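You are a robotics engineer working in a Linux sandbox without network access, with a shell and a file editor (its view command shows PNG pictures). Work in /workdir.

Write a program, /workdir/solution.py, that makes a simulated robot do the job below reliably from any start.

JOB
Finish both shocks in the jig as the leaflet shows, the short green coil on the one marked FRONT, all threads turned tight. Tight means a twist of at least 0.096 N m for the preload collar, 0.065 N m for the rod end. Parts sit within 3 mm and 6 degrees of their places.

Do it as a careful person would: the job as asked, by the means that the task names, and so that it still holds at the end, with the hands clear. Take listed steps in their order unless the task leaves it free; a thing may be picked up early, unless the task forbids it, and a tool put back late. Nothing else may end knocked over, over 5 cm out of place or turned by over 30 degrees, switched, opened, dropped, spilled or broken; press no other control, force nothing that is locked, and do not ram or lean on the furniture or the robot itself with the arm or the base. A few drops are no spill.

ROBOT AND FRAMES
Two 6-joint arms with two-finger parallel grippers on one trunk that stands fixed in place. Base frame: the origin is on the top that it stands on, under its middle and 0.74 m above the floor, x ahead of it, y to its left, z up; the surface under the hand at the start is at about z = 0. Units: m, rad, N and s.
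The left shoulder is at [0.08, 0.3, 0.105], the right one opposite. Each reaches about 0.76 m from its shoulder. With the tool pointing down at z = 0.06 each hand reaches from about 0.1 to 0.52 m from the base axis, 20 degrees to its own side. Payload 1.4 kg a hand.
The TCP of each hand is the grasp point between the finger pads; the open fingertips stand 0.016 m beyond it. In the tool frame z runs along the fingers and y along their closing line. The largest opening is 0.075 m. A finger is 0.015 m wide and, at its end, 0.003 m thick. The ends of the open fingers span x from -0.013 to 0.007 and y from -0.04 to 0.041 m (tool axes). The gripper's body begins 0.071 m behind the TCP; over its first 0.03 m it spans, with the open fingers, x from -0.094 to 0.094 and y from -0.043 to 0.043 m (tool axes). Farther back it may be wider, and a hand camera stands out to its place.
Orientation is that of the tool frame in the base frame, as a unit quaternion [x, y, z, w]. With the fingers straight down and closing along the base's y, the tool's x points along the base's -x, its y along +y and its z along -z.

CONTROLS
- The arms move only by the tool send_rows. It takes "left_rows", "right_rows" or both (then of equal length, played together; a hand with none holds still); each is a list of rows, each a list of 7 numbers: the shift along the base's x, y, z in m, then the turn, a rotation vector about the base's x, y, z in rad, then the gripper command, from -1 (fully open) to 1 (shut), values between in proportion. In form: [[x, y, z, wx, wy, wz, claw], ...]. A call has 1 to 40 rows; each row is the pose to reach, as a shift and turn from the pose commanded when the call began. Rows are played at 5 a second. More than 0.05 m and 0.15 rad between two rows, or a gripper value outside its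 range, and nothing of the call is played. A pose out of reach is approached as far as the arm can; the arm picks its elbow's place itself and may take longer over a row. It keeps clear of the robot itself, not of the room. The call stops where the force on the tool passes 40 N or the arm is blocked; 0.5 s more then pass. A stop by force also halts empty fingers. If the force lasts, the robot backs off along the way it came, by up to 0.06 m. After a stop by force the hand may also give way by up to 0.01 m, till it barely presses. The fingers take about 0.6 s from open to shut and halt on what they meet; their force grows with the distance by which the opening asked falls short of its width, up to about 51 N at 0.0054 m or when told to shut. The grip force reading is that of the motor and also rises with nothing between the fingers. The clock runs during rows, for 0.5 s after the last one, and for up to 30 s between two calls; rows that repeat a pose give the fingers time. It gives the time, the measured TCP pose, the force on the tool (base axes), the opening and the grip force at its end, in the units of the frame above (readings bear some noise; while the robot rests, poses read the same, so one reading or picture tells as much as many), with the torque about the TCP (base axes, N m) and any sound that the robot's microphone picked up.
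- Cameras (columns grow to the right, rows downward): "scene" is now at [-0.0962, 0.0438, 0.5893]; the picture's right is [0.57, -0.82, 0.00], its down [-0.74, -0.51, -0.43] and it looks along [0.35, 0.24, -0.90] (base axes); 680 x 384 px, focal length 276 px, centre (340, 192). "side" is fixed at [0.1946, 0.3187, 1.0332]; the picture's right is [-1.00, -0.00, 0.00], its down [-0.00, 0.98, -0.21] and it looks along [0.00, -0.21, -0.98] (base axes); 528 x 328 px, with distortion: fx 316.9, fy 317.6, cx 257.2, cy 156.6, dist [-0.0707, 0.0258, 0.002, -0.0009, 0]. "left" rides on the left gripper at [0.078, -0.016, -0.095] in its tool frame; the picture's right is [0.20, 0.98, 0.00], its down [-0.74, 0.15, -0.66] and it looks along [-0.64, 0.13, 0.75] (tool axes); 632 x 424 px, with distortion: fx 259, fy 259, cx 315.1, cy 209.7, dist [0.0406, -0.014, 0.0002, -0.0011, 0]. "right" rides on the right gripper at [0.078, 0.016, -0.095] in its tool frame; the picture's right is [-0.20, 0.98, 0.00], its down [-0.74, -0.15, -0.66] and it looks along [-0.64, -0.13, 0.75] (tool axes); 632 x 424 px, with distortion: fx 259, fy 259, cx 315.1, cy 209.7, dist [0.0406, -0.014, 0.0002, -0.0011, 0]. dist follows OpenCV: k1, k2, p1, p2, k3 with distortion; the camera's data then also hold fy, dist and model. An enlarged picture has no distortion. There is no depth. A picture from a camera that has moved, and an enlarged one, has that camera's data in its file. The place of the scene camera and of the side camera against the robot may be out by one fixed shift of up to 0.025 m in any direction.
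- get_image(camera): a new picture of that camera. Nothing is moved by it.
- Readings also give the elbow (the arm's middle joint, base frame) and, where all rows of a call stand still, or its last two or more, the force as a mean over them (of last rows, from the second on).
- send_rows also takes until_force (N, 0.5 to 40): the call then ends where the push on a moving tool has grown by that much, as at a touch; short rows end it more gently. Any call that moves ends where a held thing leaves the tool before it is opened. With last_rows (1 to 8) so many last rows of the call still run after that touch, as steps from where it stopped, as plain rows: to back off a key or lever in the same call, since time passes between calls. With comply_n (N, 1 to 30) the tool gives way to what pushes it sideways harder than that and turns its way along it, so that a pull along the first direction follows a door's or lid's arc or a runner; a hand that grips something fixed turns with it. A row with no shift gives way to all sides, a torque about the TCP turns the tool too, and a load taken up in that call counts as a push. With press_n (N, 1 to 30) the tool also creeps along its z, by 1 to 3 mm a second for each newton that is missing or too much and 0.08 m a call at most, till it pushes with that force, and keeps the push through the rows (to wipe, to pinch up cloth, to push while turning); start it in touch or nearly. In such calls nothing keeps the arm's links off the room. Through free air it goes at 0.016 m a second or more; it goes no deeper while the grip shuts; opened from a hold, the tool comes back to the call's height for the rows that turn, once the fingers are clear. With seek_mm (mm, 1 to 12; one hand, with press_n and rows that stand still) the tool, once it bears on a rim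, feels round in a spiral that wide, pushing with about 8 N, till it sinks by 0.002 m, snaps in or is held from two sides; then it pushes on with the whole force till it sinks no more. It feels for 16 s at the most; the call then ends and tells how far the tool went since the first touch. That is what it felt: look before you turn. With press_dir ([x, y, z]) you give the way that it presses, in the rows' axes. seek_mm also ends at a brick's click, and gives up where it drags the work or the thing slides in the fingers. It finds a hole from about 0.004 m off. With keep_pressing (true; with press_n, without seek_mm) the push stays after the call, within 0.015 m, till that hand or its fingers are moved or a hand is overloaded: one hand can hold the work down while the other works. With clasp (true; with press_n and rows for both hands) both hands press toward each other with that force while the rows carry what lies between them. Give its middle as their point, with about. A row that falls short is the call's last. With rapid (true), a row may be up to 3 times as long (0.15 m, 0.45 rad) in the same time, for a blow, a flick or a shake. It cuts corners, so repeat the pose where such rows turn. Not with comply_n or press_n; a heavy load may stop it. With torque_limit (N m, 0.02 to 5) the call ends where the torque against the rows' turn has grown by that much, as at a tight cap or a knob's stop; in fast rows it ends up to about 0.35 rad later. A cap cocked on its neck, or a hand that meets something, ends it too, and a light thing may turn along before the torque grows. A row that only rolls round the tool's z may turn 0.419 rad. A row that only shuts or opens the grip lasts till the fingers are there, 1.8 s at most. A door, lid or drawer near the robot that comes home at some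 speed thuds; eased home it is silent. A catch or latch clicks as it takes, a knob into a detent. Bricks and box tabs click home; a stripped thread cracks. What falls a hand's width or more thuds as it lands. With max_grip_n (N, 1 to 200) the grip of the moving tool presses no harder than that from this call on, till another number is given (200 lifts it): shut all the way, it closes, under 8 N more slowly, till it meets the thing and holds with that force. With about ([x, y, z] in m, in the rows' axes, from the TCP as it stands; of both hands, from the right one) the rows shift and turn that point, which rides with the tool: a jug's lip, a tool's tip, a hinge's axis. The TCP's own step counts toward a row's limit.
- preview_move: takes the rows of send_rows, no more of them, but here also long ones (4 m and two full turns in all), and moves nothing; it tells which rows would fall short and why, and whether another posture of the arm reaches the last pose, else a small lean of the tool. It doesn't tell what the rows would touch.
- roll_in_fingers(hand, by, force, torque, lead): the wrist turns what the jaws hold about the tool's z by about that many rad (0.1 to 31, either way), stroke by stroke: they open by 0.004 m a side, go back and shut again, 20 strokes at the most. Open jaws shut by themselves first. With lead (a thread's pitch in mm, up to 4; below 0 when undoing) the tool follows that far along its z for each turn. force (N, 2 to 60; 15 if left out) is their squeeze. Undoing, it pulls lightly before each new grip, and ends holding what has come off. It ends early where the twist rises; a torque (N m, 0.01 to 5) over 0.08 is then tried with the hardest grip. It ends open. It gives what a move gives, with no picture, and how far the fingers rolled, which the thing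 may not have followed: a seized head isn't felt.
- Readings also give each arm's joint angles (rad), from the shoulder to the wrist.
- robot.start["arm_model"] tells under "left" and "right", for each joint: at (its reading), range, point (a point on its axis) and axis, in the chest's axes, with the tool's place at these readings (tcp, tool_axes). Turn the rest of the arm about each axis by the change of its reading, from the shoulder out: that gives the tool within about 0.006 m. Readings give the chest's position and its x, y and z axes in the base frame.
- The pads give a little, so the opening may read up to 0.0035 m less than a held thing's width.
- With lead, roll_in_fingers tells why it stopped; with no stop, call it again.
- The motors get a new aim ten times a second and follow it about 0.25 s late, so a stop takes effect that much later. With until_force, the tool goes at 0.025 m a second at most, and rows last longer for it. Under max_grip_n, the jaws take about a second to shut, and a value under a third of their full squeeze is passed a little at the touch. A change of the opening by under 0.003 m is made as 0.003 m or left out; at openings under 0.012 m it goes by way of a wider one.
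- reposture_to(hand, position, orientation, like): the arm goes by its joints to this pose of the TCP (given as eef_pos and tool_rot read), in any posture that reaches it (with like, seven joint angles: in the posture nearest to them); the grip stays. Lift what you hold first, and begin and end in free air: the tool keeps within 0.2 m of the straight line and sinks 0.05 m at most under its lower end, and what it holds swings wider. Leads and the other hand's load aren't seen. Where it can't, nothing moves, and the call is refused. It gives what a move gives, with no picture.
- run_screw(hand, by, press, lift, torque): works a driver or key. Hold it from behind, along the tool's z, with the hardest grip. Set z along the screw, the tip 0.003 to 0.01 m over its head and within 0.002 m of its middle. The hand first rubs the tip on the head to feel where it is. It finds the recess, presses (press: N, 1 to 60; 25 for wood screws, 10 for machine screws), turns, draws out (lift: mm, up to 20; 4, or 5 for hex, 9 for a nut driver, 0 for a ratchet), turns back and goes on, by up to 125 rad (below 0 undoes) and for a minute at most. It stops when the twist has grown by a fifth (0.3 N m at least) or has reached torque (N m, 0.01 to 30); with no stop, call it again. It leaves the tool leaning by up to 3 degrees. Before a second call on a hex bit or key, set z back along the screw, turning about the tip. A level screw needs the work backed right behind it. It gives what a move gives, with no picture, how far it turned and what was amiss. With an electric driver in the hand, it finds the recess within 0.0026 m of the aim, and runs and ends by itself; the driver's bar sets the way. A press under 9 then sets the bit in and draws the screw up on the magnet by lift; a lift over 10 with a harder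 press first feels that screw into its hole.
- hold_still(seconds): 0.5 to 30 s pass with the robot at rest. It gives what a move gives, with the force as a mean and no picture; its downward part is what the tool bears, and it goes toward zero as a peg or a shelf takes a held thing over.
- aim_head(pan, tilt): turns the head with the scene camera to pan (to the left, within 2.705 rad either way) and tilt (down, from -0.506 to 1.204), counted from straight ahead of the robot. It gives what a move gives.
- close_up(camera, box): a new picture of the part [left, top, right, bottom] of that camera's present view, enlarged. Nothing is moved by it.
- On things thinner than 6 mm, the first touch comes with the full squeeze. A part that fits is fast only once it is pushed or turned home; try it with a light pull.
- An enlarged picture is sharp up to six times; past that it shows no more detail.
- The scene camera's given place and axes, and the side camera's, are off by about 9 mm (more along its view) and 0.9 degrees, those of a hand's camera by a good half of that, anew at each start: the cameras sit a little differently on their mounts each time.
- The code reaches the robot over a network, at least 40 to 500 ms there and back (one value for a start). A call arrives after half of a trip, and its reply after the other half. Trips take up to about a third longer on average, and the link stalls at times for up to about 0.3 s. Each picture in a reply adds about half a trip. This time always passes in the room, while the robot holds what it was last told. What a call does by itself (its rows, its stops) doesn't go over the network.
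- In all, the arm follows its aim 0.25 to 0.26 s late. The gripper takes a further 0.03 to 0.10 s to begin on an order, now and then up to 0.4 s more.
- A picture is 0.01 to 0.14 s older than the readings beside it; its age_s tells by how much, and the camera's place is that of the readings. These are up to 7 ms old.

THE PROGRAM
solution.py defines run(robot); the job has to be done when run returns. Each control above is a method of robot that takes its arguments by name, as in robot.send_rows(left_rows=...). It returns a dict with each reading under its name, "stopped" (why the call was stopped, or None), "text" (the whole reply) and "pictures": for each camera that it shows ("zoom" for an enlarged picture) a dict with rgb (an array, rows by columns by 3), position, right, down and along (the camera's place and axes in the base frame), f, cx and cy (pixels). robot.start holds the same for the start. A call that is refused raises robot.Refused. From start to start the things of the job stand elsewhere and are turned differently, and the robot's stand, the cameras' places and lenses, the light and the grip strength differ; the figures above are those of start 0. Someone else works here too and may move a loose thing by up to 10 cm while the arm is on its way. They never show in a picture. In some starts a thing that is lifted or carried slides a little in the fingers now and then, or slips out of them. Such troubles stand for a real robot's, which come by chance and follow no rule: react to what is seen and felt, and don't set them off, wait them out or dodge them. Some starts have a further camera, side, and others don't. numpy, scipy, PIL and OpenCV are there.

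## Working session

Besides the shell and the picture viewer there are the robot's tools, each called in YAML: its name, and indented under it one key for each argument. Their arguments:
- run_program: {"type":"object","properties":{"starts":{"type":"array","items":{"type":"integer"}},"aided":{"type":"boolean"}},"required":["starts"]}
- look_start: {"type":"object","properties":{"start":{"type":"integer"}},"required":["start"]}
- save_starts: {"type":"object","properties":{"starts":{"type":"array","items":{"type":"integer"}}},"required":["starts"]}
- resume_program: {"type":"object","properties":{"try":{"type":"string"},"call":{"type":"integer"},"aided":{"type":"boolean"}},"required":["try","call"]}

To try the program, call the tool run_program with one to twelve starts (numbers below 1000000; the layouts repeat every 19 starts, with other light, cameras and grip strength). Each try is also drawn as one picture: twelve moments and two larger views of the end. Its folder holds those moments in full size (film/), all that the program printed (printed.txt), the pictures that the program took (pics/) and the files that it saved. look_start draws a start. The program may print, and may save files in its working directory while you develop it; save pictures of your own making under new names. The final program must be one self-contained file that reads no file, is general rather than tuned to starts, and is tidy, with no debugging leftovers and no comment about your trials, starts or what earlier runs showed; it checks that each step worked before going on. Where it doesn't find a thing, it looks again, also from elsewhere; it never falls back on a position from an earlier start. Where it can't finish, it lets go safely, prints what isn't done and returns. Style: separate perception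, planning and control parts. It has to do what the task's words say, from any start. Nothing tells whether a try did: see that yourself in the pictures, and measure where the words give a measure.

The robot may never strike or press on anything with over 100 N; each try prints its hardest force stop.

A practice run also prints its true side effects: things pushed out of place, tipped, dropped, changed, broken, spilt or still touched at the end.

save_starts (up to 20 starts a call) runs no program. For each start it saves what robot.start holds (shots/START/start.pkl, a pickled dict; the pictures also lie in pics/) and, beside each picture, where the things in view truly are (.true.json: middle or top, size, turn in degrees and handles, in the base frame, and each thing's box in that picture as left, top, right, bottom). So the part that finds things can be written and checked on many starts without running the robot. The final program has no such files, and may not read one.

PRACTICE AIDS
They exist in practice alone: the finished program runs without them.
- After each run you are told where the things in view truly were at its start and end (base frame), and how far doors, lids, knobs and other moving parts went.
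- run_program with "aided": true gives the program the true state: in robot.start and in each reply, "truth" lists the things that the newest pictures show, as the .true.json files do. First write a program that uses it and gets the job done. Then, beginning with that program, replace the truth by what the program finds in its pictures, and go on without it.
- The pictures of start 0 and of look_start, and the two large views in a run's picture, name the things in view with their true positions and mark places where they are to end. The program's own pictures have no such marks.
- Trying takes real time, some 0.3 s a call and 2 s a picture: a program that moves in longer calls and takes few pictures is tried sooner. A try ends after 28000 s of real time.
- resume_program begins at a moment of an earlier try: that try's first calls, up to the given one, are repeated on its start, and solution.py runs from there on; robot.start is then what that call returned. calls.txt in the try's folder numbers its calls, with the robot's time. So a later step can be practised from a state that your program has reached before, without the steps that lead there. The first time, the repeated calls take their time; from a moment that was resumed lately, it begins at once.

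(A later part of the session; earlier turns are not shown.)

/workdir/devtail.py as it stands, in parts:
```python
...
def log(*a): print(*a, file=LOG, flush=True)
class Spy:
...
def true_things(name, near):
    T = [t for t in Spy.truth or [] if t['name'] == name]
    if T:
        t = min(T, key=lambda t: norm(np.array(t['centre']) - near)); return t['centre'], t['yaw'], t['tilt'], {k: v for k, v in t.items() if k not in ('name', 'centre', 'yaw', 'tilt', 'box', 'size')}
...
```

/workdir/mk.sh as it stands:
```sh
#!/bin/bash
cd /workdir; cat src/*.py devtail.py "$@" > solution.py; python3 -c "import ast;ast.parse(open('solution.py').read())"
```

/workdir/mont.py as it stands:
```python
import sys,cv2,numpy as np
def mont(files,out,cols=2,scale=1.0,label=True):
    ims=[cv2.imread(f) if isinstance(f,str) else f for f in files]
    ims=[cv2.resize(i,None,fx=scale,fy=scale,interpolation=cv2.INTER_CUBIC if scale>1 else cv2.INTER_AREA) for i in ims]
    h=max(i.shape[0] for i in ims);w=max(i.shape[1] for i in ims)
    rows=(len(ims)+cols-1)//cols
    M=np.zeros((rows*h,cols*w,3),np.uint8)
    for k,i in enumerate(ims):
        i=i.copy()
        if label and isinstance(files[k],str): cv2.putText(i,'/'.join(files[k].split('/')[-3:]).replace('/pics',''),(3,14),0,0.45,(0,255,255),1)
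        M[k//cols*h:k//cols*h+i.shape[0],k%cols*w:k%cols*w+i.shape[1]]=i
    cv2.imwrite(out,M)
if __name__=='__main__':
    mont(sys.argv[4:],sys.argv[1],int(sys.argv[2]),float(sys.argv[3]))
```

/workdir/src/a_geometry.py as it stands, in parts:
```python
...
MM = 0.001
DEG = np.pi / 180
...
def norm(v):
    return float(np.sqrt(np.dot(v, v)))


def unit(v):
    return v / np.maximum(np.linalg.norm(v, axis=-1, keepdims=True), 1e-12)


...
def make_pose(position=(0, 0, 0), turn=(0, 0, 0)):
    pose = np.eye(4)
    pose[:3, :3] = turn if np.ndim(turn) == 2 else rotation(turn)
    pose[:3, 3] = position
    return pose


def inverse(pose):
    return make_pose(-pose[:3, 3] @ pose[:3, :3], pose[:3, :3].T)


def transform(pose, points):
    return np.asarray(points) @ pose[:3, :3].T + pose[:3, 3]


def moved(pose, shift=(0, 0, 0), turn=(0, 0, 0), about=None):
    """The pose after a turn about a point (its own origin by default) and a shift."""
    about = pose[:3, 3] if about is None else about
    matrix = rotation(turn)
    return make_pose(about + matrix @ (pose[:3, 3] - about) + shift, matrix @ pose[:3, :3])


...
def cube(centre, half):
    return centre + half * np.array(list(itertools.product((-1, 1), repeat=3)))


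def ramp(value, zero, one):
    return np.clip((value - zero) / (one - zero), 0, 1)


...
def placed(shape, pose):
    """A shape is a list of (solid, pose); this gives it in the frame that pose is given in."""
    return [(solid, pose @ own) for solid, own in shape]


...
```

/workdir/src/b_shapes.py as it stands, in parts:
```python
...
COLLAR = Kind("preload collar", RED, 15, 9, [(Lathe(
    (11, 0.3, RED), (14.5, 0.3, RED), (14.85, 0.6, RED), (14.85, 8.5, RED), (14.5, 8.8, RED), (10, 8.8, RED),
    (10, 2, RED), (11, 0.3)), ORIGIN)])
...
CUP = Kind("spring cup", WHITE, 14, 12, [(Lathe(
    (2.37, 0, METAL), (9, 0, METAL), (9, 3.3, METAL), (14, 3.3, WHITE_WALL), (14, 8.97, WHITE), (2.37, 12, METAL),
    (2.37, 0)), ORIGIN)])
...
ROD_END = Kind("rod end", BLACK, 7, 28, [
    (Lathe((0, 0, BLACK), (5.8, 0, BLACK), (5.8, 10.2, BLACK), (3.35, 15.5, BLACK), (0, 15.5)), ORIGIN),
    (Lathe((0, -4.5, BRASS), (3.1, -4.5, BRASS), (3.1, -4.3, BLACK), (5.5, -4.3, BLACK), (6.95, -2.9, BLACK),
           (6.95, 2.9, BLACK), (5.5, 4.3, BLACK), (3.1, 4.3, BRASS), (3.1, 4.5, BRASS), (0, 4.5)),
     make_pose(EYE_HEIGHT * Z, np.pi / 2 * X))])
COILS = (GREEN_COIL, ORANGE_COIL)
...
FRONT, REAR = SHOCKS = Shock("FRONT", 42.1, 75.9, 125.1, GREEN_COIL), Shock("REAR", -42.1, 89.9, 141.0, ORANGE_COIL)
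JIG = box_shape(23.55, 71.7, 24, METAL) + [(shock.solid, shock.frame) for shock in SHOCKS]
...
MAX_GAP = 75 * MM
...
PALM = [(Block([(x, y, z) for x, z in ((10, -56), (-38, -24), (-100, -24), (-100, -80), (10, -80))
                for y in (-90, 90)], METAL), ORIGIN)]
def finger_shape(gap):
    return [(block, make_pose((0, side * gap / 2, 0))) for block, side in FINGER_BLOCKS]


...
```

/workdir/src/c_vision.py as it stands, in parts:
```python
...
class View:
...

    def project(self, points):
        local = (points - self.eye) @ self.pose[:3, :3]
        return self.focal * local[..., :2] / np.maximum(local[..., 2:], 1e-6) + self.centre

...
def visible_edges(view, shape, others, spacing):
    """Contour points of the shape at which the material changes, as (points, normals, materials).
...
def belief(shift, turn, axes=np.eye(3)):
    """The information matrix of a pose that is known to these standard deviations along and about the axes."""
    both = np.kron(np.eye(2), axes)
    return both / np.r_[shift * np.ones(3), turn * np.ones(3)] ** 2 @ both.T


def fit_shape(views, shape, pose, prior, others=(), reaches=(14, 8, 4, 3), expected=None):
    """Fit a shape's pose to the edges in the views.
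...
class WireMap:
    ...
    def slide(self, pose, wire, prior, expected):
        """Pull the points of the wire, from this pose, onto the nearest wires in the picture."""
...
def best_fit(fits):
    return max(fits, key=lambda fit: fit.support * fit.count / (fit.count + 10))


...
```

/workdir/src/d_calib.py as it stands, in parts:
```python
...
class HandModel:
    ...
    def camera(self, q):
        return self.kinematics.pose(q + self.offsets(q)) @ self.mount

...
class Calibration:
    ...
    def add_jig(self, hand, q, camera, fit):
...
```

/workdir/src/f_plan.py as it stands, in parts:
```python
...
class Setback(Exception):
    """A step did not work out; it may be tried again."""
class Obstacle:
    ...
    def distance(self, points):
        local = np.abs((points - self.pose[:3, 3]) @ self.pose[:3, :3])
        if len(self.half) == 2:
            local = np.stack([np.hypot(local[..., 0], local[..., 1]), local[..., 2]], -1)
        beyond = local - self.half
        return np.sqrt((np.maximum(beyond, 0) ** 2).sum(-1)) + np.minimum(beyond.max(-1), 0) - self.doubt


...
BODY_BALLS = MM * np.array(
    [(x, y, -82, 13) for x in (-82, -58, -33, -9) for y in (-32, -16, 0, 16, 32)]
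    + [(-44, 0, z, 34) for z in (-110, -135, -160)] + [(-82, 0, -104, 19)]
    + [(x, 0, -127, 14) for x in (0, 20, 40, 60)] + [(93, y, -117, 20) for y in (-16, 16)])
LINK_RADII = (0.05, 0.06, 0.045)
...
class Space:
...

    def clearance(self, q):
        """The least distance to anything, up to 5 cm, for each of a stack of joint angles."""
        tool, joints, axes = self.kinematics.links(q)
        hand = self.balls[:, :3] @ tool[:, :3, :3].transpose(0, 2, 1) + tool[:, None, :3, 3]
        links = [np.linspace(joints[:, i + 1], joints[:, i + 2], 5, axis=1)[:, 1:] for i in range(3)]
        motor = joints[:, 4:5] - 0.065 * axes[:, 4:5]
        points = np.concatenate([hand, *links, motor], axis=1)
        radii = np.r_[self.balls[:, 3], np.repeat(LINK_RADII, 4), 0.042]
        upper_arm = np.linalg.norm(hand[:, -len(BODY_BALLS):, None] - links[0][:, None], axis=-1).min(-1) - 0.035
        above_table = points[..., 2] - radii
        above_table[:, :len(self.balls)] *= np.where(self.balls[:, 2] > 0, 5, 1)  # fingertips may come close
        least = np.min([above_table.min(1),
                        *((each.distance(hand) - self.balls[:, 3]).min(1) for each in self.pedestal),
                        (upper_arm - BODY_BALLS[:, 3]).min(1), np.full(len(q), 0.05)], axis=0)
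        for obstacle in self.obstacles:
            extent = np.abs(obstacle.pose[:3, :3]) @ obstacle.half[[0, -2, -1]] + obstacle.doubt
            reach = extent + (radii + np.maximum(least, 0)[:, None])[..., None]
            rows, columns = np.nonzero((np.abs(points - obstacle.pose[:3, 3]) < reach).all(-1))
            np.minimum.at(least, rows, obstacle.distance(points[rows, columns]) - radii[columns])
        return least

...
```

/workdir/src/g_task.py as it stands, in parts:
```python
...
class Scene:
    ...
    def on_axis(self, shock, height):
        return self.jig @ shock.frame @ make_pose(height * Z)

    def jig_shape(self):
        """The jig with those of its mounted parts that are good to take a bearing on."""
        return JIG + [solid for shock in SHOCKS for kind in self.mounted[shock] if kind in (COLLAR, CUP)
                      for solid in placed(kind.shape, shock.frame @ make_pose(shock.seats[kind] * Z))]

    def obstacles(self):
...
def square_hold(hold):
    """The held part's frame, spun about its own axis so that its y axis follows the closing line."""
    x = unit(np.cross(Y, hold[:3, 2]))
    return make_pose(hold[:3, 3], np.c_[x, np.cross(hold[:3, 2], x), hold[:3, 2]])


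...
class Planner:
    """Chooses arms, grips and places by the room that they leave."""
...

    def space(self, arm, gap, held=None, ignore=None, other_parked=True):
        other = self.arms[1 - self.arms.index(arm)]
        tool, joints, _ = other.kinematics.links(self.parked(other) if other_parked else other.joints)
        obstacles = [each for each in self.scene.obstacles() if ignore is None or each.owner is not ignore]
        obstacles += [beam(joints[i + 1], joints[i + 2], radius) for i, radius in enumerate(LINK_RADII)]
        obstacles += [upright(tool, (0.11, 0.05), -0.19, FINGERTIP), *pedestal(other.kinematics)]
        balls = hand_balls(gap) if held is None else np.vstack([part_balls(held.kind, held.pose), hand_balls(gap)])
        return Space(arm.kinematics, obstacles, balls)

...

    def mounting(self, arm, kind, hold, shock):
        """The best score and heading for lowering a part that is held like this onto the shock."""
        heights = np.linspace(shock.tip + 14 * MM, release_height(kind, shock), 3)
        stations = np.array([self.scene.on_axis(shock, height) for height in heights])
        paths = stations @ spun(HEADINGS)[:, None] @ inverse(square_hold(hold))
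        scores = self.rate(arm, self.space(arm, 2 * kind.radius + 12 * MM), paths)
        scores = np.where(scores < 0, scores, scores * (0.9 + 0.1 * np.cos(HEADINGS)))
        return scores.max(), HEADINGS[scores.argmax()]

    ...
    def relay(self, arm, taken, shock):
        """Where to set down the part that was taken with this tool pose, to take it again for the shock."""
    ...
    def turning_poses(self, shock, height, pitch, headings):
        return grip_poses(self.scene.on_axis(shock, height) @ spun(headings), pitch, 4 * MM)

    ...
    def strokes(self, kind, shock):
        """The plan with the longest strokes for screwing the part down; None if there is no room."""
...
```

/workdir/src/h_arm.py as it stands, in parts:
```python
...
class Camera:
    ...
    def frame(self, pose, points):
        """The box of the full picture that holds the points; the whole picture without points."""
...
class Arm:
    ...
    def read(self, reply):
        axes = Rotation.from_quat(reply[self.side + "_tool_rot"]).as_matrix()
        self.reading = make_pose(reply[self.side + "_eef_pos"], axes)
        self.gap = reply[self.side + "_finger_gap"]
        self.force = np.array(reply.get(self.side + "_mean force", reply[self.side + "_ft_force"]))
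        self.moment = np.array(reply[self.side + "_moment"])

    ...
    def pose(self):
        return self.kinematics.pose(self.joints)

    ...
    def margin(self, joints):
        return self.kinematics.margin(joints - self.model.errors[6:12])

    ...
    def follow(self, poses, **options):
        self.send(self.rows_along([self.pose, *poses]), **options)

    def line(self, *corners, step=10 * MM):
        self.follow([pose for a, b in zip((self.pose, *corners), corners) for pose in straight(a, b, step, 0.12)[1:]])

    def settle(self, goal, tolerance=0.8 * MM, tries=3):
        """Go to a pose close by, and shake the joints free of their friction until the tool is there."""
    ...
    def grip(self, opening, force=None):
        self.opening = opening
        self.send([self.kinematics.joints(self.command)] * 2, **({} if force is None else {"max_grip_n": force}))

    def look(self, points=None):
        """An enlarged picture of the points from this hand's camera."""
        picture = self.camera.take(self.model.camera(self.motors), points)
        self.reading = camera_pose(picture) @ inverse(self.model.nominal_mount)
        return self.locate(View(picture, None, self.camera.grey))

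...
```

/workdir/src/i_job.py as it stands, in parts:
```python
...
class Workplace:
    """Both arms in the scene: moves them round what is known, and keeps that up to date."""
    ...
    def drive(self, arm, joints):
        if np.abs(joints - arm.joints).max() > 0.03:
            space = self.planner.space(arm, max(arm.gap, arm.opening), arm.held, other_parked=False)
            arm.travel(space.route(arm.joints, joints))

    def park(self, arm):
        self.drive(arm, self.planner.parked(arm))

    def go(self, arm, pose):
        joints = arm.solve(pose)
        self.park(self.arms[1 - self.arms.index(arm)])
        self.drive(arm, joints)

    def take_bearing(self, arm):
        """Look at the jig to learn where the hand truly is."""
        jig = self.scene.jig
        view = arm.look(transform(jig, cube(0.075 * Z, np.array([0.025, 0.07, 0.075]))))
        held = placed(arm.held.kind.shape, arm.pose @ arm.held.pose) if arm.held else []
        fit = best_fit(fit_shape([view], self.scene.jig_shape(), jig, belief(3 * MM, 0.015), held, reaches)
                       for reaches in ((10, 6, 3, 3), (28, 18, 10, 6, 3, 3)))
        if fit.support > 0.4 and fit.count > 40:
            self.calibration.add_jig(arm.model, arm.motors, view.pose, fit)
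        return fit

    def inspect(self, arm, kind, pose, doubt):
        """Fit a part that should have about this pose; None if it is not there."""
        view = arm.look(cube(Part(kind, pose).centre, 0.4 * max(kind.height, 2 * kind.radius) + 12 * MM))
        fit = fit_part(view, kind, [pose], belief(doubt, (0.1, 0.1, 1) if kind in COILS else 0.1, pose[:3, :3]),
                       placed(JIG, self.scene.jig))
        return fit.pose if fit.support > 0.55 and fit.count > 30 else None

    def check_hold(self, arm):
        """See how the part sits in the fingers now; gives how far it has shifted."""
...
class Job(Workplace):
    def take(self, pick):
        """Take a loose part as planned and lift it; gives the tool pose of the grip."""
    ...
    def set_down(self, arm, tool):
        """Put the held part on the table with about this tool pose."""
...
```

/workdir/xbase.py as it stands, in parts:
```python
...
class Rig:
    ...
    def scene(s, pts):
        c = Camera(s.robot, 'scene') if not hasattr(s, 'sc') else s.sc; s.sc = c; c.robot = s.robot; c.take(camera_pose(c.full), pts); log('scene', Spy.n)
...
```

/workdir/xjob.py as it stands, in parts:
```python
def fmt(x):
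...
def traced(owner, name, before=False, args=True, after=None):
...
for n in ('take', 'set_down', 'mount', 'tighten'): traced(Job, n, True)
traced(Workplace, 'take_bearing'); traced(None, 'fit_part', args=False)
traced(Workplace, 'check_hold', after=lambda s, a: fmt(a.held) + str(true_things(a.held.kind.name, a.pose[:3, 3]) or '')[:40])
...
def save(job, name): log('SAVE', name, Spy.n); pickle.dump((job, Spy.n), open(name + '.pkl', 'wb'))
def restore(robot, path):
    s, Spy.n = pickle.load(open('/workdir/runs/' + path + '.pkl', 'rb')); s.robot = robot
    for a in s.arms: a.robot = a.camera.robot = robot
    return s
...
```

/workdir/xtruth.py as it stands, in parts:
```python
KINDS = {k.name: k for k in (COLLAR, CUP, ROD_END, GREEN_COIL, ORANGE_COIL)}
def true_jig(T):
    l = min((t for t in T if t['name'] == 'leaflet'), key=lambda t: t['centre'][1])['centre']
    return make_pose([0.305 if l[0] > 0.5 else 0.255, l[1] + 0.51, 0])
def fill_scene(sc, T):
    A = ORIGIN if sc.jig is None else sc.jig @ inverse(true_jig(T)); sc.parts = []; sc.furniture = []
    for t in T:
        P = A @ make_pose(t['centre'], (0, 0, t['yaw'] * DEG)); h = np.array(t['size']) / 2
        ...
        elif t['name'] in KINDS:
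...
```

View /workdir/v/m.png

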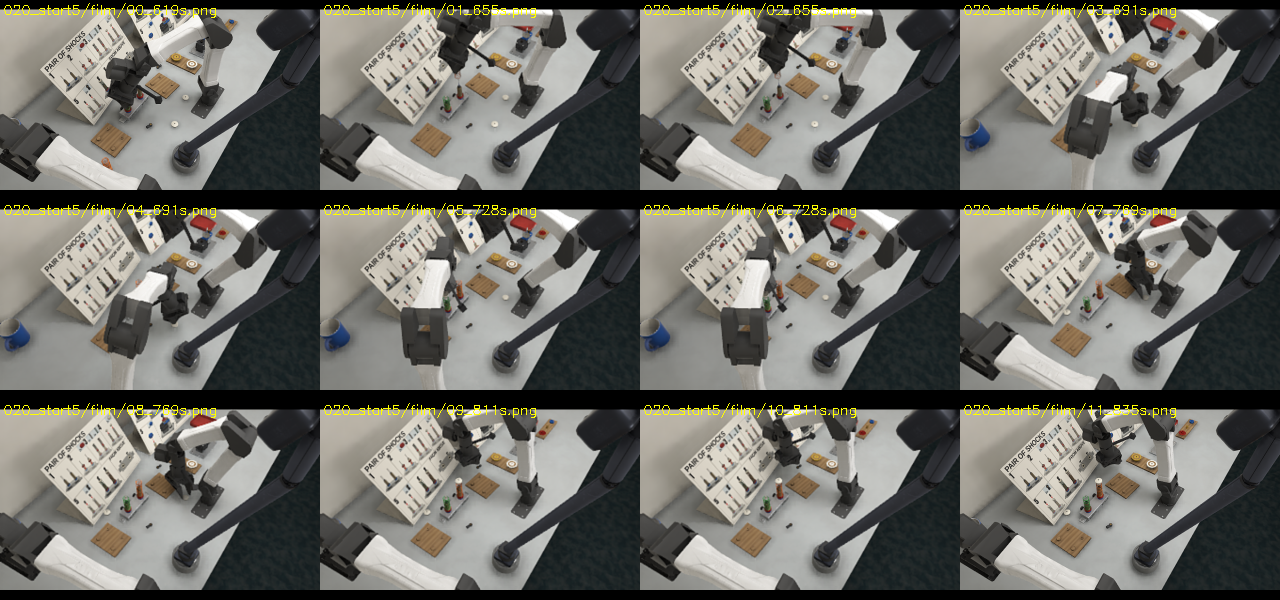

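```bash
cd /workdir && cat > solution.py <<'E'
def run(robot):
    r = robot.get_image(camera="left")
    print([(t['name'], t['centre']) for t in r['truth'] if 'cup' in t['name']])
    print(robot.start['time_s'], robot.start['left_eef_pos'], robot.start['left_ft_force'])
E
```

```text
(no output)
```

resume_program:
  try: "018_start5"
  call: 293
  aided: true

```text
start 5: the program ran to its end; ended at 753 s after 1 calls; force stops 0; side effects: none; picture: runs/021_start5/film.png
truly, at the start (base frame, m): short green coil middle [0.301, -0.211, 0.042], turned -78.0 degrees; spring cup middle [0.148, -0.252, 0.006], turned 17.0 degrees; long orange coil middle [0.21, 0.186, 0.042], turned -85.0 degrees; spring cup middle [0.115, -0.109, 0.006], turned -169.0 degrees; preload collar middle [0.302, -0.352, 0.005], turned -33.0 degrees; rod end middle [0.353, -0.345, 0.006], turned 163.0 degrees; preload collar middle [0.262, -0.063, 0.005], turned 70.0 degrees; rod end middle [0.196, -0.046, 0.006], turned -13.0 degrees; peg board middle [0.273, -0.256, 0.01], turned -96.0 degrees; stripped gear middle [0.309, -0.435, 0.02], turned -90.0 degrees; mug middle [0.57, 0.3, 0.048], turned 130.0 degrees; leaflet middle [0.514, -0.112, 0.133], turned -80.0 degrees; gear board middle [0.265, -0.435, 0.011], turned -90.0 degrees; new gear middle [0.221, -0.435, 0.02], turned -90.0 degrees; peg board middle [0.285, 0.088, 0.01], turned -90.0 degrees; leaflet middle [0.529, -0.6, 0.133], turned -90.0 degrees
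truly, at the end (base frame, m): short green coil middle [0.305, -0.048, 0.075], turned -139.0 degrees; spring cup middle [0.148, -0.252, 0.006], turned 17.0 degrees; long orange coil middle [0.305, -0.132, 0.083], turned -157.0 degrees; spring cup middle [0.382, 0.001, 0.006], turned -43.0 degrees; preload collar middle [0.305, -0.132, 0.037], turned -82.0 degrees; rod end middle [0.353, -0.345, 0.006], turned 163.0 degrees; preload collar middle [0.305, -0.048, 0.037], turned 64.0 degrees; rod end middle [0.196, -0.046, 0.006], turned -13.0 degrees; peg board middle [0.285, 0.088, 0.01], turned -90.0 degrees; stripped gear middle [0.309, -0.435, 0.02], turned -90.0 degrees; peg board middle [0.273, -0.256, 0.01], turned -96.0 degrees; new gear middle [0.221, -0.435, 0.02], turned -90.0 degrees; leaflet middle [0.514, -0.112, 0.133], turned -80.0 degrees; gear board middle [0.265, -0.435, 0.011], turned -90.0 degrees; leaflet middle [0.529, -0.6, 0.133], turned -90.0 degrees
[('spring cup', [0.148, -0.252, 0.006]), ('spring cup', [0.382, 0.001, 0.006])]
751.7 [0.2962, -0.0556, 0.1676] [-2.2, 4.2, -1.8]
```

```bash
cd /workdir
python3 - <<'E'
p='src/i_job.py';s=open(p).read()
s=s.replace('''        held = placed(arm.held.kind.shape, arm.pose @ arm.held.pose) if arm.held else []
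        fit = best_fit(fit_shape([view], self.scene.jig_shape(), jig, belief(3 * MM, 0.015), held, reaches)
''','''        shape, covers = JIG + self.scene.mounted_shape(COLLAR, CUP), placed(self.scene.mounted_shape(*COILS, ROD_END), jig)
        covers += placed(arm.held.kind.shape, arm.pose @ arm.held.pose) if arm.held else []
        fit = best_fit(fit_shape([view], shape, jig, belief(3 * MM, 0.015), covers, reaches)
''')
open(p,'w').write(s)
p='src/g_task.py';s=open(p).read()
s=s.replace('''    def jig_shape(self):
        """The jig with those of its mounted parts that are good to take a bearing on."""
        return JIG + [solid for shock in SHOCKS for kind in self.mounted[shock] if kind in (COLLAR, CUP)
                      for solid in placed(kind.shape, shock.frame @ make_pose(shock.seats[kind] * Z))]
''','''    def mounted_shape(self, *kinds):
        """The mounted parts of these kinds, in the jig's frame."""
        return [solid for shock in SHOCKS for kind in self.mounted[shock] if kind in kinds
                for solid in placed(kind.shape, shock.frame @ make_pose(shock.seats[kind] * Z))]
''')
open(p,'w').write(s)
E
cat > x8.py <<'E'
def run(robot):
    robot = Spy(robot); s = restore(robot, '020_start5/rodheld'); arm = s.arms[1]; shock = REAR; kind = ROD_END
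    def tr(tag):
        arm.look(cube(s.scene.on_axis(shock, shock.tip)[:3, 3], 0.025)); p = s.scene.on_axis(shock, shock.tip)[:3, 3]
        log('TRUE', tag, Spy.n, true_things('rod end', p), true_things('spring cup', p)[0])
    try:
        score, heading = s.planner.mounting(arm, kind, arm.held.pose, shock); log(score, heading / DEG)
        def tool(height, aside=(0, 0)): return moved(s.scene.on_axis(shock, height), (*aside, 0), heading * Z) @ inverse(square_hold(arm.held.pose))
        def wriggle(top, bottom, radius, rows=12):
            radii = radius * np.minimum(np.linspace(0.3, 1.3, rows), np.linspace(4, 0, rows)).clip(0, 1)
            arm.follow([tool(height, size * np.array([np.cos(1.2 * i), np.sin(1.2 * i)])) for i, (height, size) in enumerate(zip(np.linspace(top, bottom, rows), radii))])
        tip = shock.tip
        s.go(arm, tool(tip + 14 * MM)); s.take_bearing(arm); s.check_hold(arm)
        arm.settle(tool(tip + 4 * MM), 2 * MM, 2); s.take_bearing(arm); s.check_hold(arm)
        arm.settle(tool(tip + 2.5 * MM)); tr('above')
        arm.line(tool(tip - 4 * MM), step=2 * MM); tr('down')
        wriggle(tip - 4 * MM, tip - 6 * MM, 1 * MM, 18); tr('w1')
        wriggle(tip - 6 * MM, tip - 8 * MM, 2.2 * MM, 18); tr('w2'); s.check_hold(arm); s.take_bearing(arm)
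        z = (arm.pose @ arm.held.pose)[2, 3]; arm.line(tool(z), step=2 * MM)
        arm.held = None; arm.grip(arm.gap + 12 * MM); tr('released'); s.scene.mounted[shock].append(kind)
        arm.line(moved(arm.pose, 25 * MM * Z)); save(s, 'rodon')
        plan = s.planner.strokes(kind, shock); log(fmt(plan)); arm = plan.arm
        def poses(first, last): return s.planner.turning_poses(shock, plan.height, plan.pitch, np.linspace(first, last, 2 + int(abs(last - first) / 0.135)))
        def way_in(): return s.planner.way_in(shock, plan.height, plan.pitch, [plan.entry])[0]
        arm.opening = 26 * MM; s.go(arm, way_in()[0]); s.take_bearing(arm); arm.settle(way_in()[0], 2 * MM, 2); tr('over'); save(s, 'over')
    except Exception: log(traceback.format_exc()[-600:])
E
./mk.sh xtruth.py xjob.py x8.py
```

```text
(no output)
```

resume_program:
  try: "020_start5"
  call: 332
  aided: true

```text
start 5: the program ran to its end; ended at 835 s after 0 calls; force stops 0; side effects: sj end front is still touched; picture: runs/022_start5/film.png
truly, at the start (base frame, m): short green coil middle [0.301, -0.211, 0.042], turned -78.0 degrees; spring cup middle [0.148, -0.252, 0.006], turned 17.0 degrees; long orange coil middle [0.21, 0.186, 0.042], turned -85.0 degrees; spring cup middle [0.115, -0.109, 0.006], turned -169.0 degrees; preload collar middle [0.302, -0.352, 0.005], turned -33.0 degrees; rod end middle [0.353, -0.345, 0.006], turned 163.0 degrees; preload collar middle [0.262, -0.063, 0.005], turned 70.0 degrees; rod end middle [0.196, -0.046, 0.006], turned -13.0 degrees; peg board middle [0.273, -0.256, 0.01], turned -96.0 degrees; stripped gear middle [0.309, -0.435, 0.02], turned -90.0 degrees; mug middle [0.57, 0.3, 0.048], turned 130.0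 degrees; leaflet middle [0.514, -0.112, 0.133], turned -80.0 degrees; gear board middle [0.265, -0.435, 0.011], turned -90.0 degrees; new gear middle [0.221, -0.435, 0.02], turned -90.0 degrees; peg board middle [0.285, 0.088, 0.01], turned -90.0 degrees; leaflet middle [0.529, -0.6, 0.133], turned -90.0 degrees
truly, at the end (base frame, m): short green coil middle [0.305, -0.048, 0.075], turned -139.0 degrees; spring cup middle [0.305, -0.132, 0.129], turned -49.0 degrees; long orange coil middle [0.305, -0.132, 0.083], turned -157.0 degrees; spring cup middle [0.382, 0.001, 0.006], turned -43.0 degrees; preload collar middle [0.305, -0.132, 0.037], turned -82.0 degrees; rod end middle [0.35, -0.345, 0.039], turned 163.0 degrees; preload collar middle [0.305, -0.048, 0.037], turned 64.0 degrees; rod end middle [0.196, -0.046, 0.006], turned -13.0 degrees; stripped gear middle [0.309, -0.435, 0.02], turned -90.0 degrees; peg board middle [0.273, -0.256, 0.01], turned -96.0 degrees; gear board middle [0.265, -0.435, 0.011], turned -90.0 degrees; new gear middle [0.221, -0.435, 0.02], turned -90.0 degrees; leaflet middle [0.514, -0.112, 0.133], turned -80.0 degrees; leaflet middle [0.529, -0.6, 0.133], turned -90.0 degrees; peg board middle [0.285, 0.088, 0.01], turned -90.0 degrees; mug middle [0.57, 0.3, 0.048], turned 130.0 degrees
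```

```bash
cd /workdir && grep -v "fit_part" runs/022_start5/log.txt | cut -c1-180; python3 mont.py v/m.png 4 0.5 runs/022_start5/views/*.png
```

```text
-9.0 -180.0
Traceback (most recent call last):
  File "solution.py", line 1598, in run
    s.go(arm, tool(tip + 14 * MM)); s.take_bearing(arm); s.check_hold(arm)
    ~~~~^^^^^^^^^^^^^^^^^^^^^^^^^^
  File "solution.py", line 1298, in go
    joints = arm.solve(pose)
  File "solution.py", line 1196, in solve
    raise Setback("out of reach")
<run_path>.Setback: out of reach
[ WARN:0@0.007] global loadsave.cpp:275 findDecoder imread_('runs/022_start5/views/*.png'): can't open/read file: check file path/integrity
Traceback (most recent call last):
  File "/workdir/mont.py", line 14, in <module>
    mont(sys.argv[4:],sys.argv[1],int(sys.argv[2]),float(sys.argv[3]))
    ~~~~^^^^^^^^^^^^^^^^^^^^^^^^^^^^^^^^^^^^^^^^^^^^^^^^^^^^^^^^^^^^^^
  File "/workdir/mont.py", line 4, in mont
    ims=[cv2.resize(i,None,fx=scale,fy=scale,interpolation=cv2.INTER_CUBIC if scale>1 else cv2.INTER_AREA) for i in ims]
         ~~~~~~~~~~^^^^^^^^^^^^^^^^^^^^^^^^^^^^^^^^^^^^^^^^^^^^^^^^^^^^^^^^^^^^^^^^^^^^^^^^^^^^^^^^^^^^^^^
cv2.error: OpenCV(4.12.0) /io/opencv/modules/imgproc/src/resize.cpp:4208: error: (-215:Assertion failed) !ssize.empty() in function 'resize'
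```

View /workdir/v/m.png

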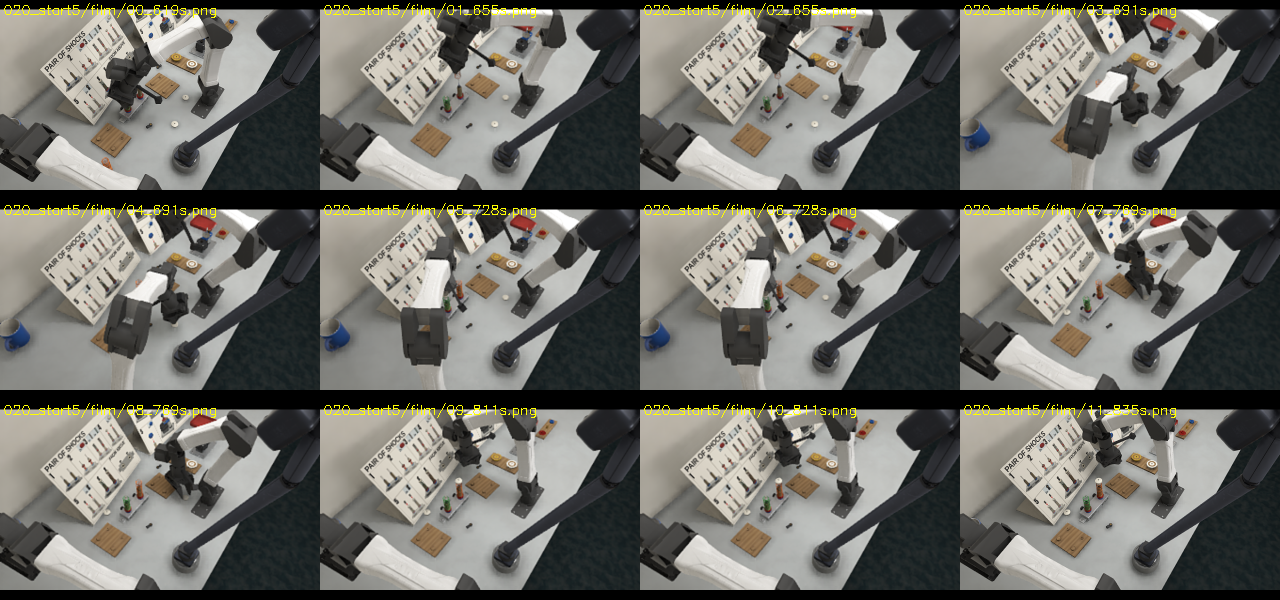

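```bash
cd /workdir && python3 - <<'E'
s=open('x8.py').read()
s=s.replace('''        score, heading = s.planner.mounting''','''        s.set_down(arm, s.planner.relay(arm, arm.pose, shock))
        pick = s.planner.pick(s.scene.parts[-1], shock); s.take(pick); arm = pick.arm; save(s, 'rodheld')
        score, heading = s.planner.mounting''')
open('x8.py','w').write(s)
E
./mk.sh xtruth.py xjob.py x8.py
```

```text
(no output)
```

resume_program:
  try: "020_start5"
  call: 332
  aided: true

```text
start 5: the program ran to its end; ended at 932 s after 46 calls; force stops 0; side effects: none; picture: runs/023_start5/film.png
truly, at the start (base frame, m): short green coil middle [0.301, -0.211, 0.042], turned -78.0 degrees; spring cup middle [0.148, -0.252, 0.006], turned 17.0 degrees; long orange coil middle [0.21, 0.186, 0.042], turned -85.0 degrees; spring cup middle [0.115, -0.109, 0.006], turned -169.0 degrees; preload collar middle [0.302, -0.352, 0.005], turned -33.0 degrees; rod end middle [0.353, -0.345, 0.006], turned 163.0 degrees; preload collar middle [0.262, -0.063, 0.005], turned 70.0 degrees; rod end middle [0.196, -0.046, 0.006], turned -13.0 degrees; peg board middle [0.273, -0.256, 0.01], turned -96.0 degrees; stripped gear middle [0.309, -0.435, 0.02], turned -90.0 degrees; mug middle [0.57, 0.3, 0.048], turned 130.0 degrees; leaflet middle [0.514, -0.112, 0.133], turned -80.0 degrees; gear board middle [0.265, -0.435, 0.011], turned -90.0 degrees; new gear middle [0.221, -0.435, 0.02], turned -90.0 degrees; peg board middle [0.285, 0.088, 0.01], turned -90.0 degrees; leaflet middle [0.529, -0.6, 0.133], turned -90.0 degrees
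truly, at the end (base frame, m): short green coil middle [0.305, -0.048, 0.075], turned -139.0 degrees; spring cup middle [0.305, -0.132, 0.129], turned -49.0 degrees; long orange coil middle [0.305, -0.132, 0.083], turned -157.0 degrees; spring cup middle [0.382, 0.001, 0.006], turned -44.0 degrees; preload collar middle [0.305, -0.132, 0.037], turned -82.0 degrees; rod end middle [0.359, -0.009, 0.007], turned 151.0 degrees; preload collar middle [0.305, -0.048, 0.037], turned 64.0 degrees; rod end middle [0.196, -0.046, 0.006], turned -13.0 degrees; peg board middle [0.273, -0.256, 0.01], turned -96.0 degrees; leaflet middle [0.514, -0.112, 0.133], turned -80.0 degrees; peg board middle [0.285, 0.088, 0.01], turned -90.0 degrees; mug middle [0.57, 0.3, 0.048], turned 130.0 degrees; stripped gear middle [0.309, -0.435, 0.02], turned -90.0 degrees; new gear middle [0.221, -0.435, 0.02], turned -90.0 degrees; gear board middle [0.265, -0.435, 0.011], turned -90.0 degrees
```

```bash
cd /workdir && grep -v "fit_part\|settle" runs/023_start5/log.txt | cut -c1-200
```

```text
332 > set_down right <[142.5  86.2  17.1] z[-0.1   0.04 -0.99]> t=0
 334 check_hold right -> rod end<[21.3  0.  11.6] z[-1.    0.01  0.03]>([0.149, 0.086, 0.041], 63.0, 95, {'foot
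 337 follow  -> lag [1.5 0.2 4.8] j[  2   6  13 -17  -3  -1] F[-0.4 -2.4  3. ] M[-0.05  0.01 -0.05] gap 13.3 part <[123.1  96.3  11.3] z[ 0.88 -0.45 -0.14]>
 339 follow  -> lag [-0.2 -1.2 -8.2] j[  1 -18  -7   8   0   7] F[-0.5  0.8 -1.9] M[0.04 0.02 0.03] gap 25.3
339 > take Pick(left rod end<[123.1  96.3  11.3] z[ 0.88 -0.45 -0.14]> 4.13 th92 w14 True) t=853
 350 follow  -> lag [-1.1  2.3 -4.9] j[ -2  -8 -14  10  -2   0] F[-0.2  0.3 -0.9] M[ 0.   -0.05 -0.01] gap 13.2 part <[122.8  96.1  41.9] z[ 0.88 -0.45 -0.18]>
 351 check_hold left -> rod end<[22.1 -0.1 12.3] z[-1.   -0.    0.05]>([0.146, 0.088, 0.037], 63.0, 99, {'foot
SAVE rodheld 351
2.7114427790408575 -29.999999999999996
353 take_bearing left -> Fit(0.47,27,<[294.7 -90.6  -0.7] z[-0.01  0.01  1.  ]>)
354 check_hold left -> rod end<[22.1 -0.1 12.3] z[-1.   -0.    0.05]>([0.309, -0.133, 0.175], 60.0, 2, {'foot
356 take_bearing left -> Fit(0.42,31,<[297.  -89.9   0.7] z[0. 0. 1.]>)
357 check_hold left -> rod end<[22.1 -0.1 12.2] z[-1.   -0.    0.05]>([0.308, -0.132, 0.16], 60.0, 2, {'foot_
TRUE above 361 ([0.307, -0.132, 0.158], 60.0, 3, {'foot_top_z': [0.144, 0.172]}) [0.305, -0.132, 0.129]
362 follow  -> lag [ 0.6 -0.3  5.9] j[-2  9  4  1 -3  2] F[0.5 0.3 1.5] M[0.06 0.04 0.02] gap 13.2 part <[ 297.  -130.7  140.3] z[-0.    0.01  1.  ]>
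TRUE down 363 ([0.307, -0.132, 0.156], 60.0, 3, {'foot_top_z': [0.141, 0.17]}) [0.305, -0.132, 0.129]
364 follow  -> lag [0.8 0.1 5.8] j[-2 10  4  0 -3 -2] F[-0.2  1.2  1.7] M[0.03 0.   0.04] gap 13.2 part <[ 297.5 -131.1  140.4] z[-0.    0.01  1.  ]>
TRUE w1 365 ([0.307, -0.133, 0.156], 60.0, 3, {'foot_top_z': [0.141, 0.17]}) [0.305, -0.132, 0.129]
366 follow  -> lag [ 0.6 -0.5  7.8] j[-2 11  5  5 -5  2] F[0.5 0.2 1.3] M[ 0.08  0.02 -0.01] gap 13.2 part <[ 297.  -132.2  140.6] z[-0.    0.02  1.  ]>
TRUE w2 367 ([0.308, -0.133, 0.156], 60.0, 3, {'foot_top_z': [0.141, 0.17]}) [0.305, -0.132, 0.129]
368 check_hold left -> rod end<[22.3 -0.2 12.1] z[-1.    0.    0.05]>([0.308, -0.133, 0.156], 60.0, 3, {'foot
369 take_bearing left -> Fit(0.52,35,<[297.6 -90.8   0.7] z[0. 0. 1.]>)
370 follow  -> lag [ 0.2  0.  -0.6] j[-1 -6 -5 21 -2  1] F[-0.7  3.4 -0.2] M[-0.1   0.02 -0.03] gap 13.2 part <[ 296.6 -131.2  140.7] z[-0.    0.01  1.  ]>
  !! 371 send_rows None ['heard: thud']
TRUE released 372 ([0.196, -0.046, 0.006], -13.0, 98, {'foot_top_z': [-0.002, 0.013]}) [0.305, -0.132, 0.129]
373 follow  -> lag [ 0.4  0.3 -7.5] j[ -1 -13  -8  10   1  -1] F[-0.7  0.7 -1.7] M[-0.03 -0.01  0.03] gap 25.2
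SAVE rodon 373
Strokes(right p10 [130. -60.])
376 take_bearing right -> Fit(0.59,99,<[296.4 -87.8   0.7] z[0.01 0.01 1.  ]>)
TRUE over 378 ([0.196, -0.046, 0.006], -13.0, 98, {'foot_top_z': [-0.002, 0.013]}) [0.305, -0.132, 0.129]
SAVE over 378
```

```bash
cd /workdir && python3 mont.py v/m.png 3 0.67 runs/023_start5/views/{356,357,361,363,367,376}.png
```

```text
(no output)
```

View /workdir/v/m.png

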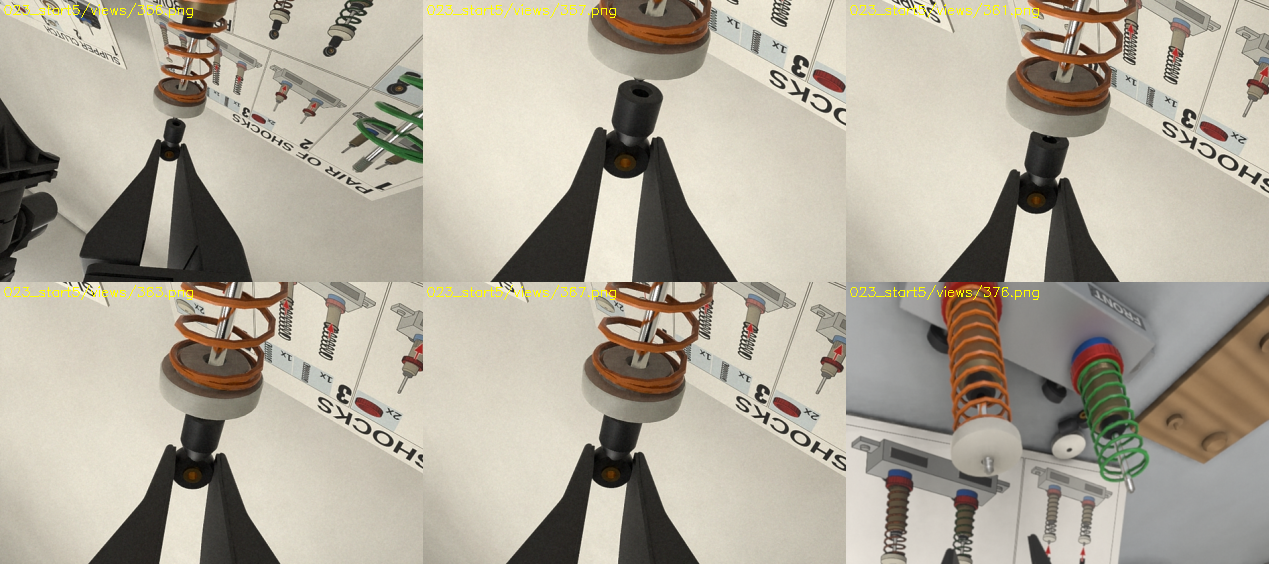

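```bash
cd /workdir
python3 - <<'E'
p='src/f_plan.py';s=open(p).read()
old=s[s.index('    def clearance(self, q):'):s.index('        above_table = points')]
new='''    def body(self, q):
        """The balls of the hand and then of the links, as centres for a stack of joint angles and radii."""
        tool, joints, axes = self.kinematics.links(q)
        hand = self.balls[:, :3] @ tool[:, :3, :3].transpose(0, 2, 1) + tool[:, None, :3, 3]
        links = [np.linspace(joints[:, i + 1], joints[:, i + 2], 5, axis=1)[:, 1:] for i in range(3)]
        motor = joints[:, 4:5] - 0.065 * axes[:, 4:5]
        return np.concatenate([hand, *links, motor], axis=1), np.r_[self.balls[:, 3], np.repeat(LINK_RADII, 4), 0.042]

    def clearance(self, q):
        """The least distance to anything, up to 5 cm, for each of a stack of joint angles."""
        points, radii = self.body(q)
        hand, links = np.split(points, [len(self.balls)], axis=1)
        upper_arm = np.linalg.norm(hand[:, -len(BODY_BALLS):, None] - links[:, None, :4], axis=-1).min(-1) - 0.035
'''
s=s.replace(old,new)
open(p,'w').write(s)
p='src/g_task.py';s=open(p).read()
s=s.replace('''    def space(self, arm, gap, held=None, ignore=None, other_parked=True):
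        other = self.arms[1 - self.arms.index(arm)]
''','''    def other(self, arm):
        return self.arms[1 - self.arms.index(arm)]

    def space(self, arm, gap, held=None, ignore=None, other_parked=True):
        other = self.other(arm)
''')
s=s.replace('''    def mounting(self, arm, kind, hold, shock):''','''    def vantage(self, arm, target, merit, ignore=None):
        """Joint angles from which the arm's camera sees the target; merit rates the vectors from there to it."""
        q = np.random.default_rng(0).uniform((-1.7, -0.9, 0.5, -0.5, -0.8, -0.9), (1.7, 1, 2.5, 1.7, 0.8, 0.9), (30000, 6))
        cameras = arm.kinematics.pose(q) @ arm.model.mount
        sights = cameras[:, :3, 3] - target
        right, down, ahead = -np.einsum("ni,nij->jn", sights, cameras[:, :3, :3])
        framed = (np.abs(right) < 0.8 * ahead) & (np.abs(down + 0.38 * ahead) < 0.17 * ahead) & (ahead > 0.12)
        scores = np.where(framed & (arm.margin(q) > 0.1), merit(sights) - 0.05 * np.abs(q - arm.joints).sum(1), -99)
        best = np.argsort(-scores)[:400]
        q, sights, scores = q[best], sights[best], scores[best]
        other, along = self.other(arm), np.geomspace(0.1, 1, 12)[:, None, None] * sights
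        balls, radii = self.space(other, other.gap).body(other.joints[None])
        room = [each.distance(target + along) for each in self.scene.obstacles() if ignore is None or each.owner is not ignore]
        room.append((np.linalg.norm((target + along)[..., None, :] - balls, axis=-1) - radii).min(-1))
        open_view = (np.min(room, axis=0) / np.minimum(0.3 * np.linalg.norm(along, axis=-1), 0.02)).min(0)
        clearance = self.space(arm, MAX_GAP, other_parked=False).clearance(q)
        scores += 3 * ramp(open_view, 0, 1) + np.where(clearance > 0.025, ramp(clearance, 0.025, 0.05), -99)
        if scores.max() < -50:
            raise Setback("no place to look from")
        return q[scores.argmax()]

    def mounting(self, arm, kind, hold, shock):''')
open(p,'w').write(s)
p='src/i_job.py';s=open(p).read()
s=s.replace("self.park(self.arms[1 - self.arms.index(arm)])","self.park(self.planner.other(arm))")
old=s[s.index('    def take_bearing(self, arm):'):s.index('    def inspect(self')]
new='''    def take_bearing(self, arm, detail=None):
        """Look at the jig, and closely at a detail of it, to learn where the hand truly is.

        Gives the last view, moved so that it agrees with the jig, or None if the jig wasn't made out.
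        """
        jig = self.scene.jig
        views = [arm.look(transform(jig, cube(0.075 * Z, np.array([0.025, 0.07, 0.075]))))]
        views += [] if detail is None else [arm.look(cube(detail, 22 * MM))]
        shape, covers = JIG + self.scene.mounted_shape(COLLAR, CUP), placed(self.scene.mounted_shape(*COILS, ROD_END), jig)
        for each in self.arms:
            covers += placed(finger_shape(each.gap) + PALM if each is not arm else [], each.pose)
            covers += placed(each.held.kind.shape, each.pose @ each.held.pose) if each.held else []
        prior = belief(3 * MM, 0.015)
        fit = best_fit(fit_shape(views, shape, jig, prior, covers, reaches)
                       for reaches in ((10, 6, 3, 3), (28, 18, 10, 6, 3, 3)))
        self.last_fit = fit
        if fit.support < 0.4 or fit.count < 40:
            return None
        self.calibration.add_jig(arm.model, arm.motors, views[-1].pose, fit)
        return views[-1].moved(jig @ inverse(fit.pose))

    def post_watcher(self, arm, shock):
        """Have the other arm look at the shock's tip from the side; gives its view."""
        watcher, tip = self.planner.other(arm), self.scene.on_axis(shock, shock.tip)[:3, 3]
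        own = unit((arm.model.camera(arm.motors)[:3, 3] - tip) * (1, 1, 0))

        def merit(sights):
            way = unit(sights)
            return 2 * np.abs(np.cross(way, own)[:, 2]) - 2 * np.abs(way[:, 2] - 0.3) - 3 * np.linalg.norm(sights, axis=1)

        watcher.opening = MAX_GAP
        self.drive(watcher, self.planner.vantage(watcher, tip, merit, ignore=shock))
        return self.take_bearing(watcher, tip)

    def sight_over_tip(self, arm, shock, side_view):
        """The pose of the part that is held over the shock's tip, as both hands' cameras see it."""
        watcher, tip = self.planner.other(arm), self.scene.on_axis(shock, shock.tip)[:3, 3]
        views = [self.take_bearing(arm, tip) or arm.look(cube(tip, 22 * MM)), watcher.look(cube(tip, 22 * MM))]
        views[1].pose = (side_view or views[1]).pose
        views[1].hidden += views[0].hidden
        expected = views[0].pose @ inverse(arm.model.mount) @ arm.held.pose
        others = placed(JIG + self.scene.mounted_shape(CUP), self.scene.jig)
        fit = fit_shape(views, arm.held.kind.shape, expected, belief(2 * MM, 0.05), others, (20, 14, 8, 4, 3, 3))
        self.last_views = views, others
        return fit

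'''
s=s.replace(old,new)
open(p,'w').write(s)
p='src/c_vision.py';s=open(p).read()
s=s.replace('''    def project(self, points):
        local = (points - self.eye)''','''    def moved(self, change):
        self.pose, self.hidden = change @ self.pose, placed(self.hidden, change)
        return self

    def project(self, points):
        local = (points - self.eye)''')
open(p,'w').write(s)
s=open('xjob.py').read()
s=s.replace("traced(Workplace, 'take_bearing');","traced(Workplace, 'take_bearing', args=False, after=lambda s, a, *_: a.side + fmt(s.last_fit));")
s+='''
def overlay(view, shapes, name):
    img = np.clip(view.rgb[..., ::-1] * 140, 0, 255).astype(np.uint8)
    for k, shape in enumerate(shapes):
        P, N, M = visible_edges(view, shape, [x for o in shapes if o is not shape for x in o] + view.hidden, 3 * norm(shape[0][1][:3, 3] - view.eye) / view.focal)
        for u in view.project(P): cv2.circle(img, (int(round(u[0])), int(round(u[1]))), 1, ((0, 255, 0), (255, 0, 255), (0, 255, 255))[k % 3], -1)
    cv2.imwrite(name, img)
_sot = Workplace.sight_over_tip
def sot(self, arm, shock, sv):
    fit = _sot(self, arm, shock, sv); views, others = self.last_views; del self.last_views
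    for v in views: overlay(v, [placed(arm.held.kind.shape, fit.pose), others], 'views/o%03d.png' % v.n)
    log('  %d SIGHT %.2f %d rel %s' % (Spy.n, fit.support, fit.count, fmt(inverse(self.scene.on_axis(shock, shock.tip)) @ fit.pose)), str(true_things(arm.held.kind.name, arm.pose[:3, 3]) or '')[:40])
    return fit
Workplace.sight_over_tip = sot
'''
open('xjob.py','w').write(s)
E
cat > x8.py <<'E'
def run(robot):
    robot = Spy(robot); s = restore(robot, '023_start5/rodheld'); arm = s.arms[0]; shock = REAR; kind = ROD_END; s.scene.mounted[FRONT].remove(CUP)
    def tr(tag):
        arm.look(cube(s.scene.on_axis(shock, shock.tip)[:3, 3], 0.025)); p = s.scene.on_axis(shock, shock.tip)[:3, 3]
        log('TRUE', tag, Spy.n, true_things('rod end', p))
    try:
        score, heading = s.planner.mounting(arm, kind, arm.held.pose, shock); hold = arm.held.pose
        def tool(height, aside=(0, 0)): return moved(s.scene.on_axis(shock, height), (*aside, 0), heading * Z) @ inverse(square_hold(hold))
        def wriggle(top, bottom, radius, rows=12):
            radii = radius * np.minimum(np.linspace(0.3, 1.3, rows), np.linspace(4, 0, rows)).clip(0, 1)
            arm.follow([tool(height, size * np.array([np.cos(1.2 * i), np.sin(1.2 * i)])) for i, (height, size) in enumerate(zip(np.linspace(top, bottom, rows), radii))])
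        tip = shock.tip
        s.go(arm, tool(tip + 14 * MM)); s.take_bearing(arm); s.check_hold(arm); hold = arm.held.pose
        arm.settle(tool(tip + 6 * MM), 2 * MM, 2); sv = s.post_watcher(arm, shock)
        seen = s.sight_over_tip(arm, shock, sv).pose; hold = inverse(arm.pose) @ seen
        for k in range(4):
            arm.settle(tool(tip + 2 * MM), 0.45 * MM, 6); seen = s.sight_over_tip(arm, shock, sv).pose; hold = inverse(arm.pose) @ seen
            arm.line(tool(tip - 6 * MM), step=2 * MM); seen = s.sight_over_tip(arm, shock, sv).pose
            if seen[2, 3] < tip - 1.5 * MM: break
            arm.line(tool(tip + 3 * MM), step=3 * MM)
        wriggle(tip - 6 * MM, tip - 10 * MM, 4 * MM, 18); seen = s.sight_over_tip(arm, shock, sv).pose
        if seen[2, 3] > tip - 1.5 * MM: return
        arm.line(tool(seen[2, 3]), step=2 * MM)
        arm.held = None; arm.grip(arm.gap + 12 * MM); tr('released'); s.scene.mounted[shock].append(kind)
        arm.line(moved(arm.pose, 25 * MM * Z)); save(s, 'rodon')
    except Exception: log(traceback.format_exc()[-600:])
E
./mk.sh xtruth.py xjob.py x8.py
```

```text
(no output)
```

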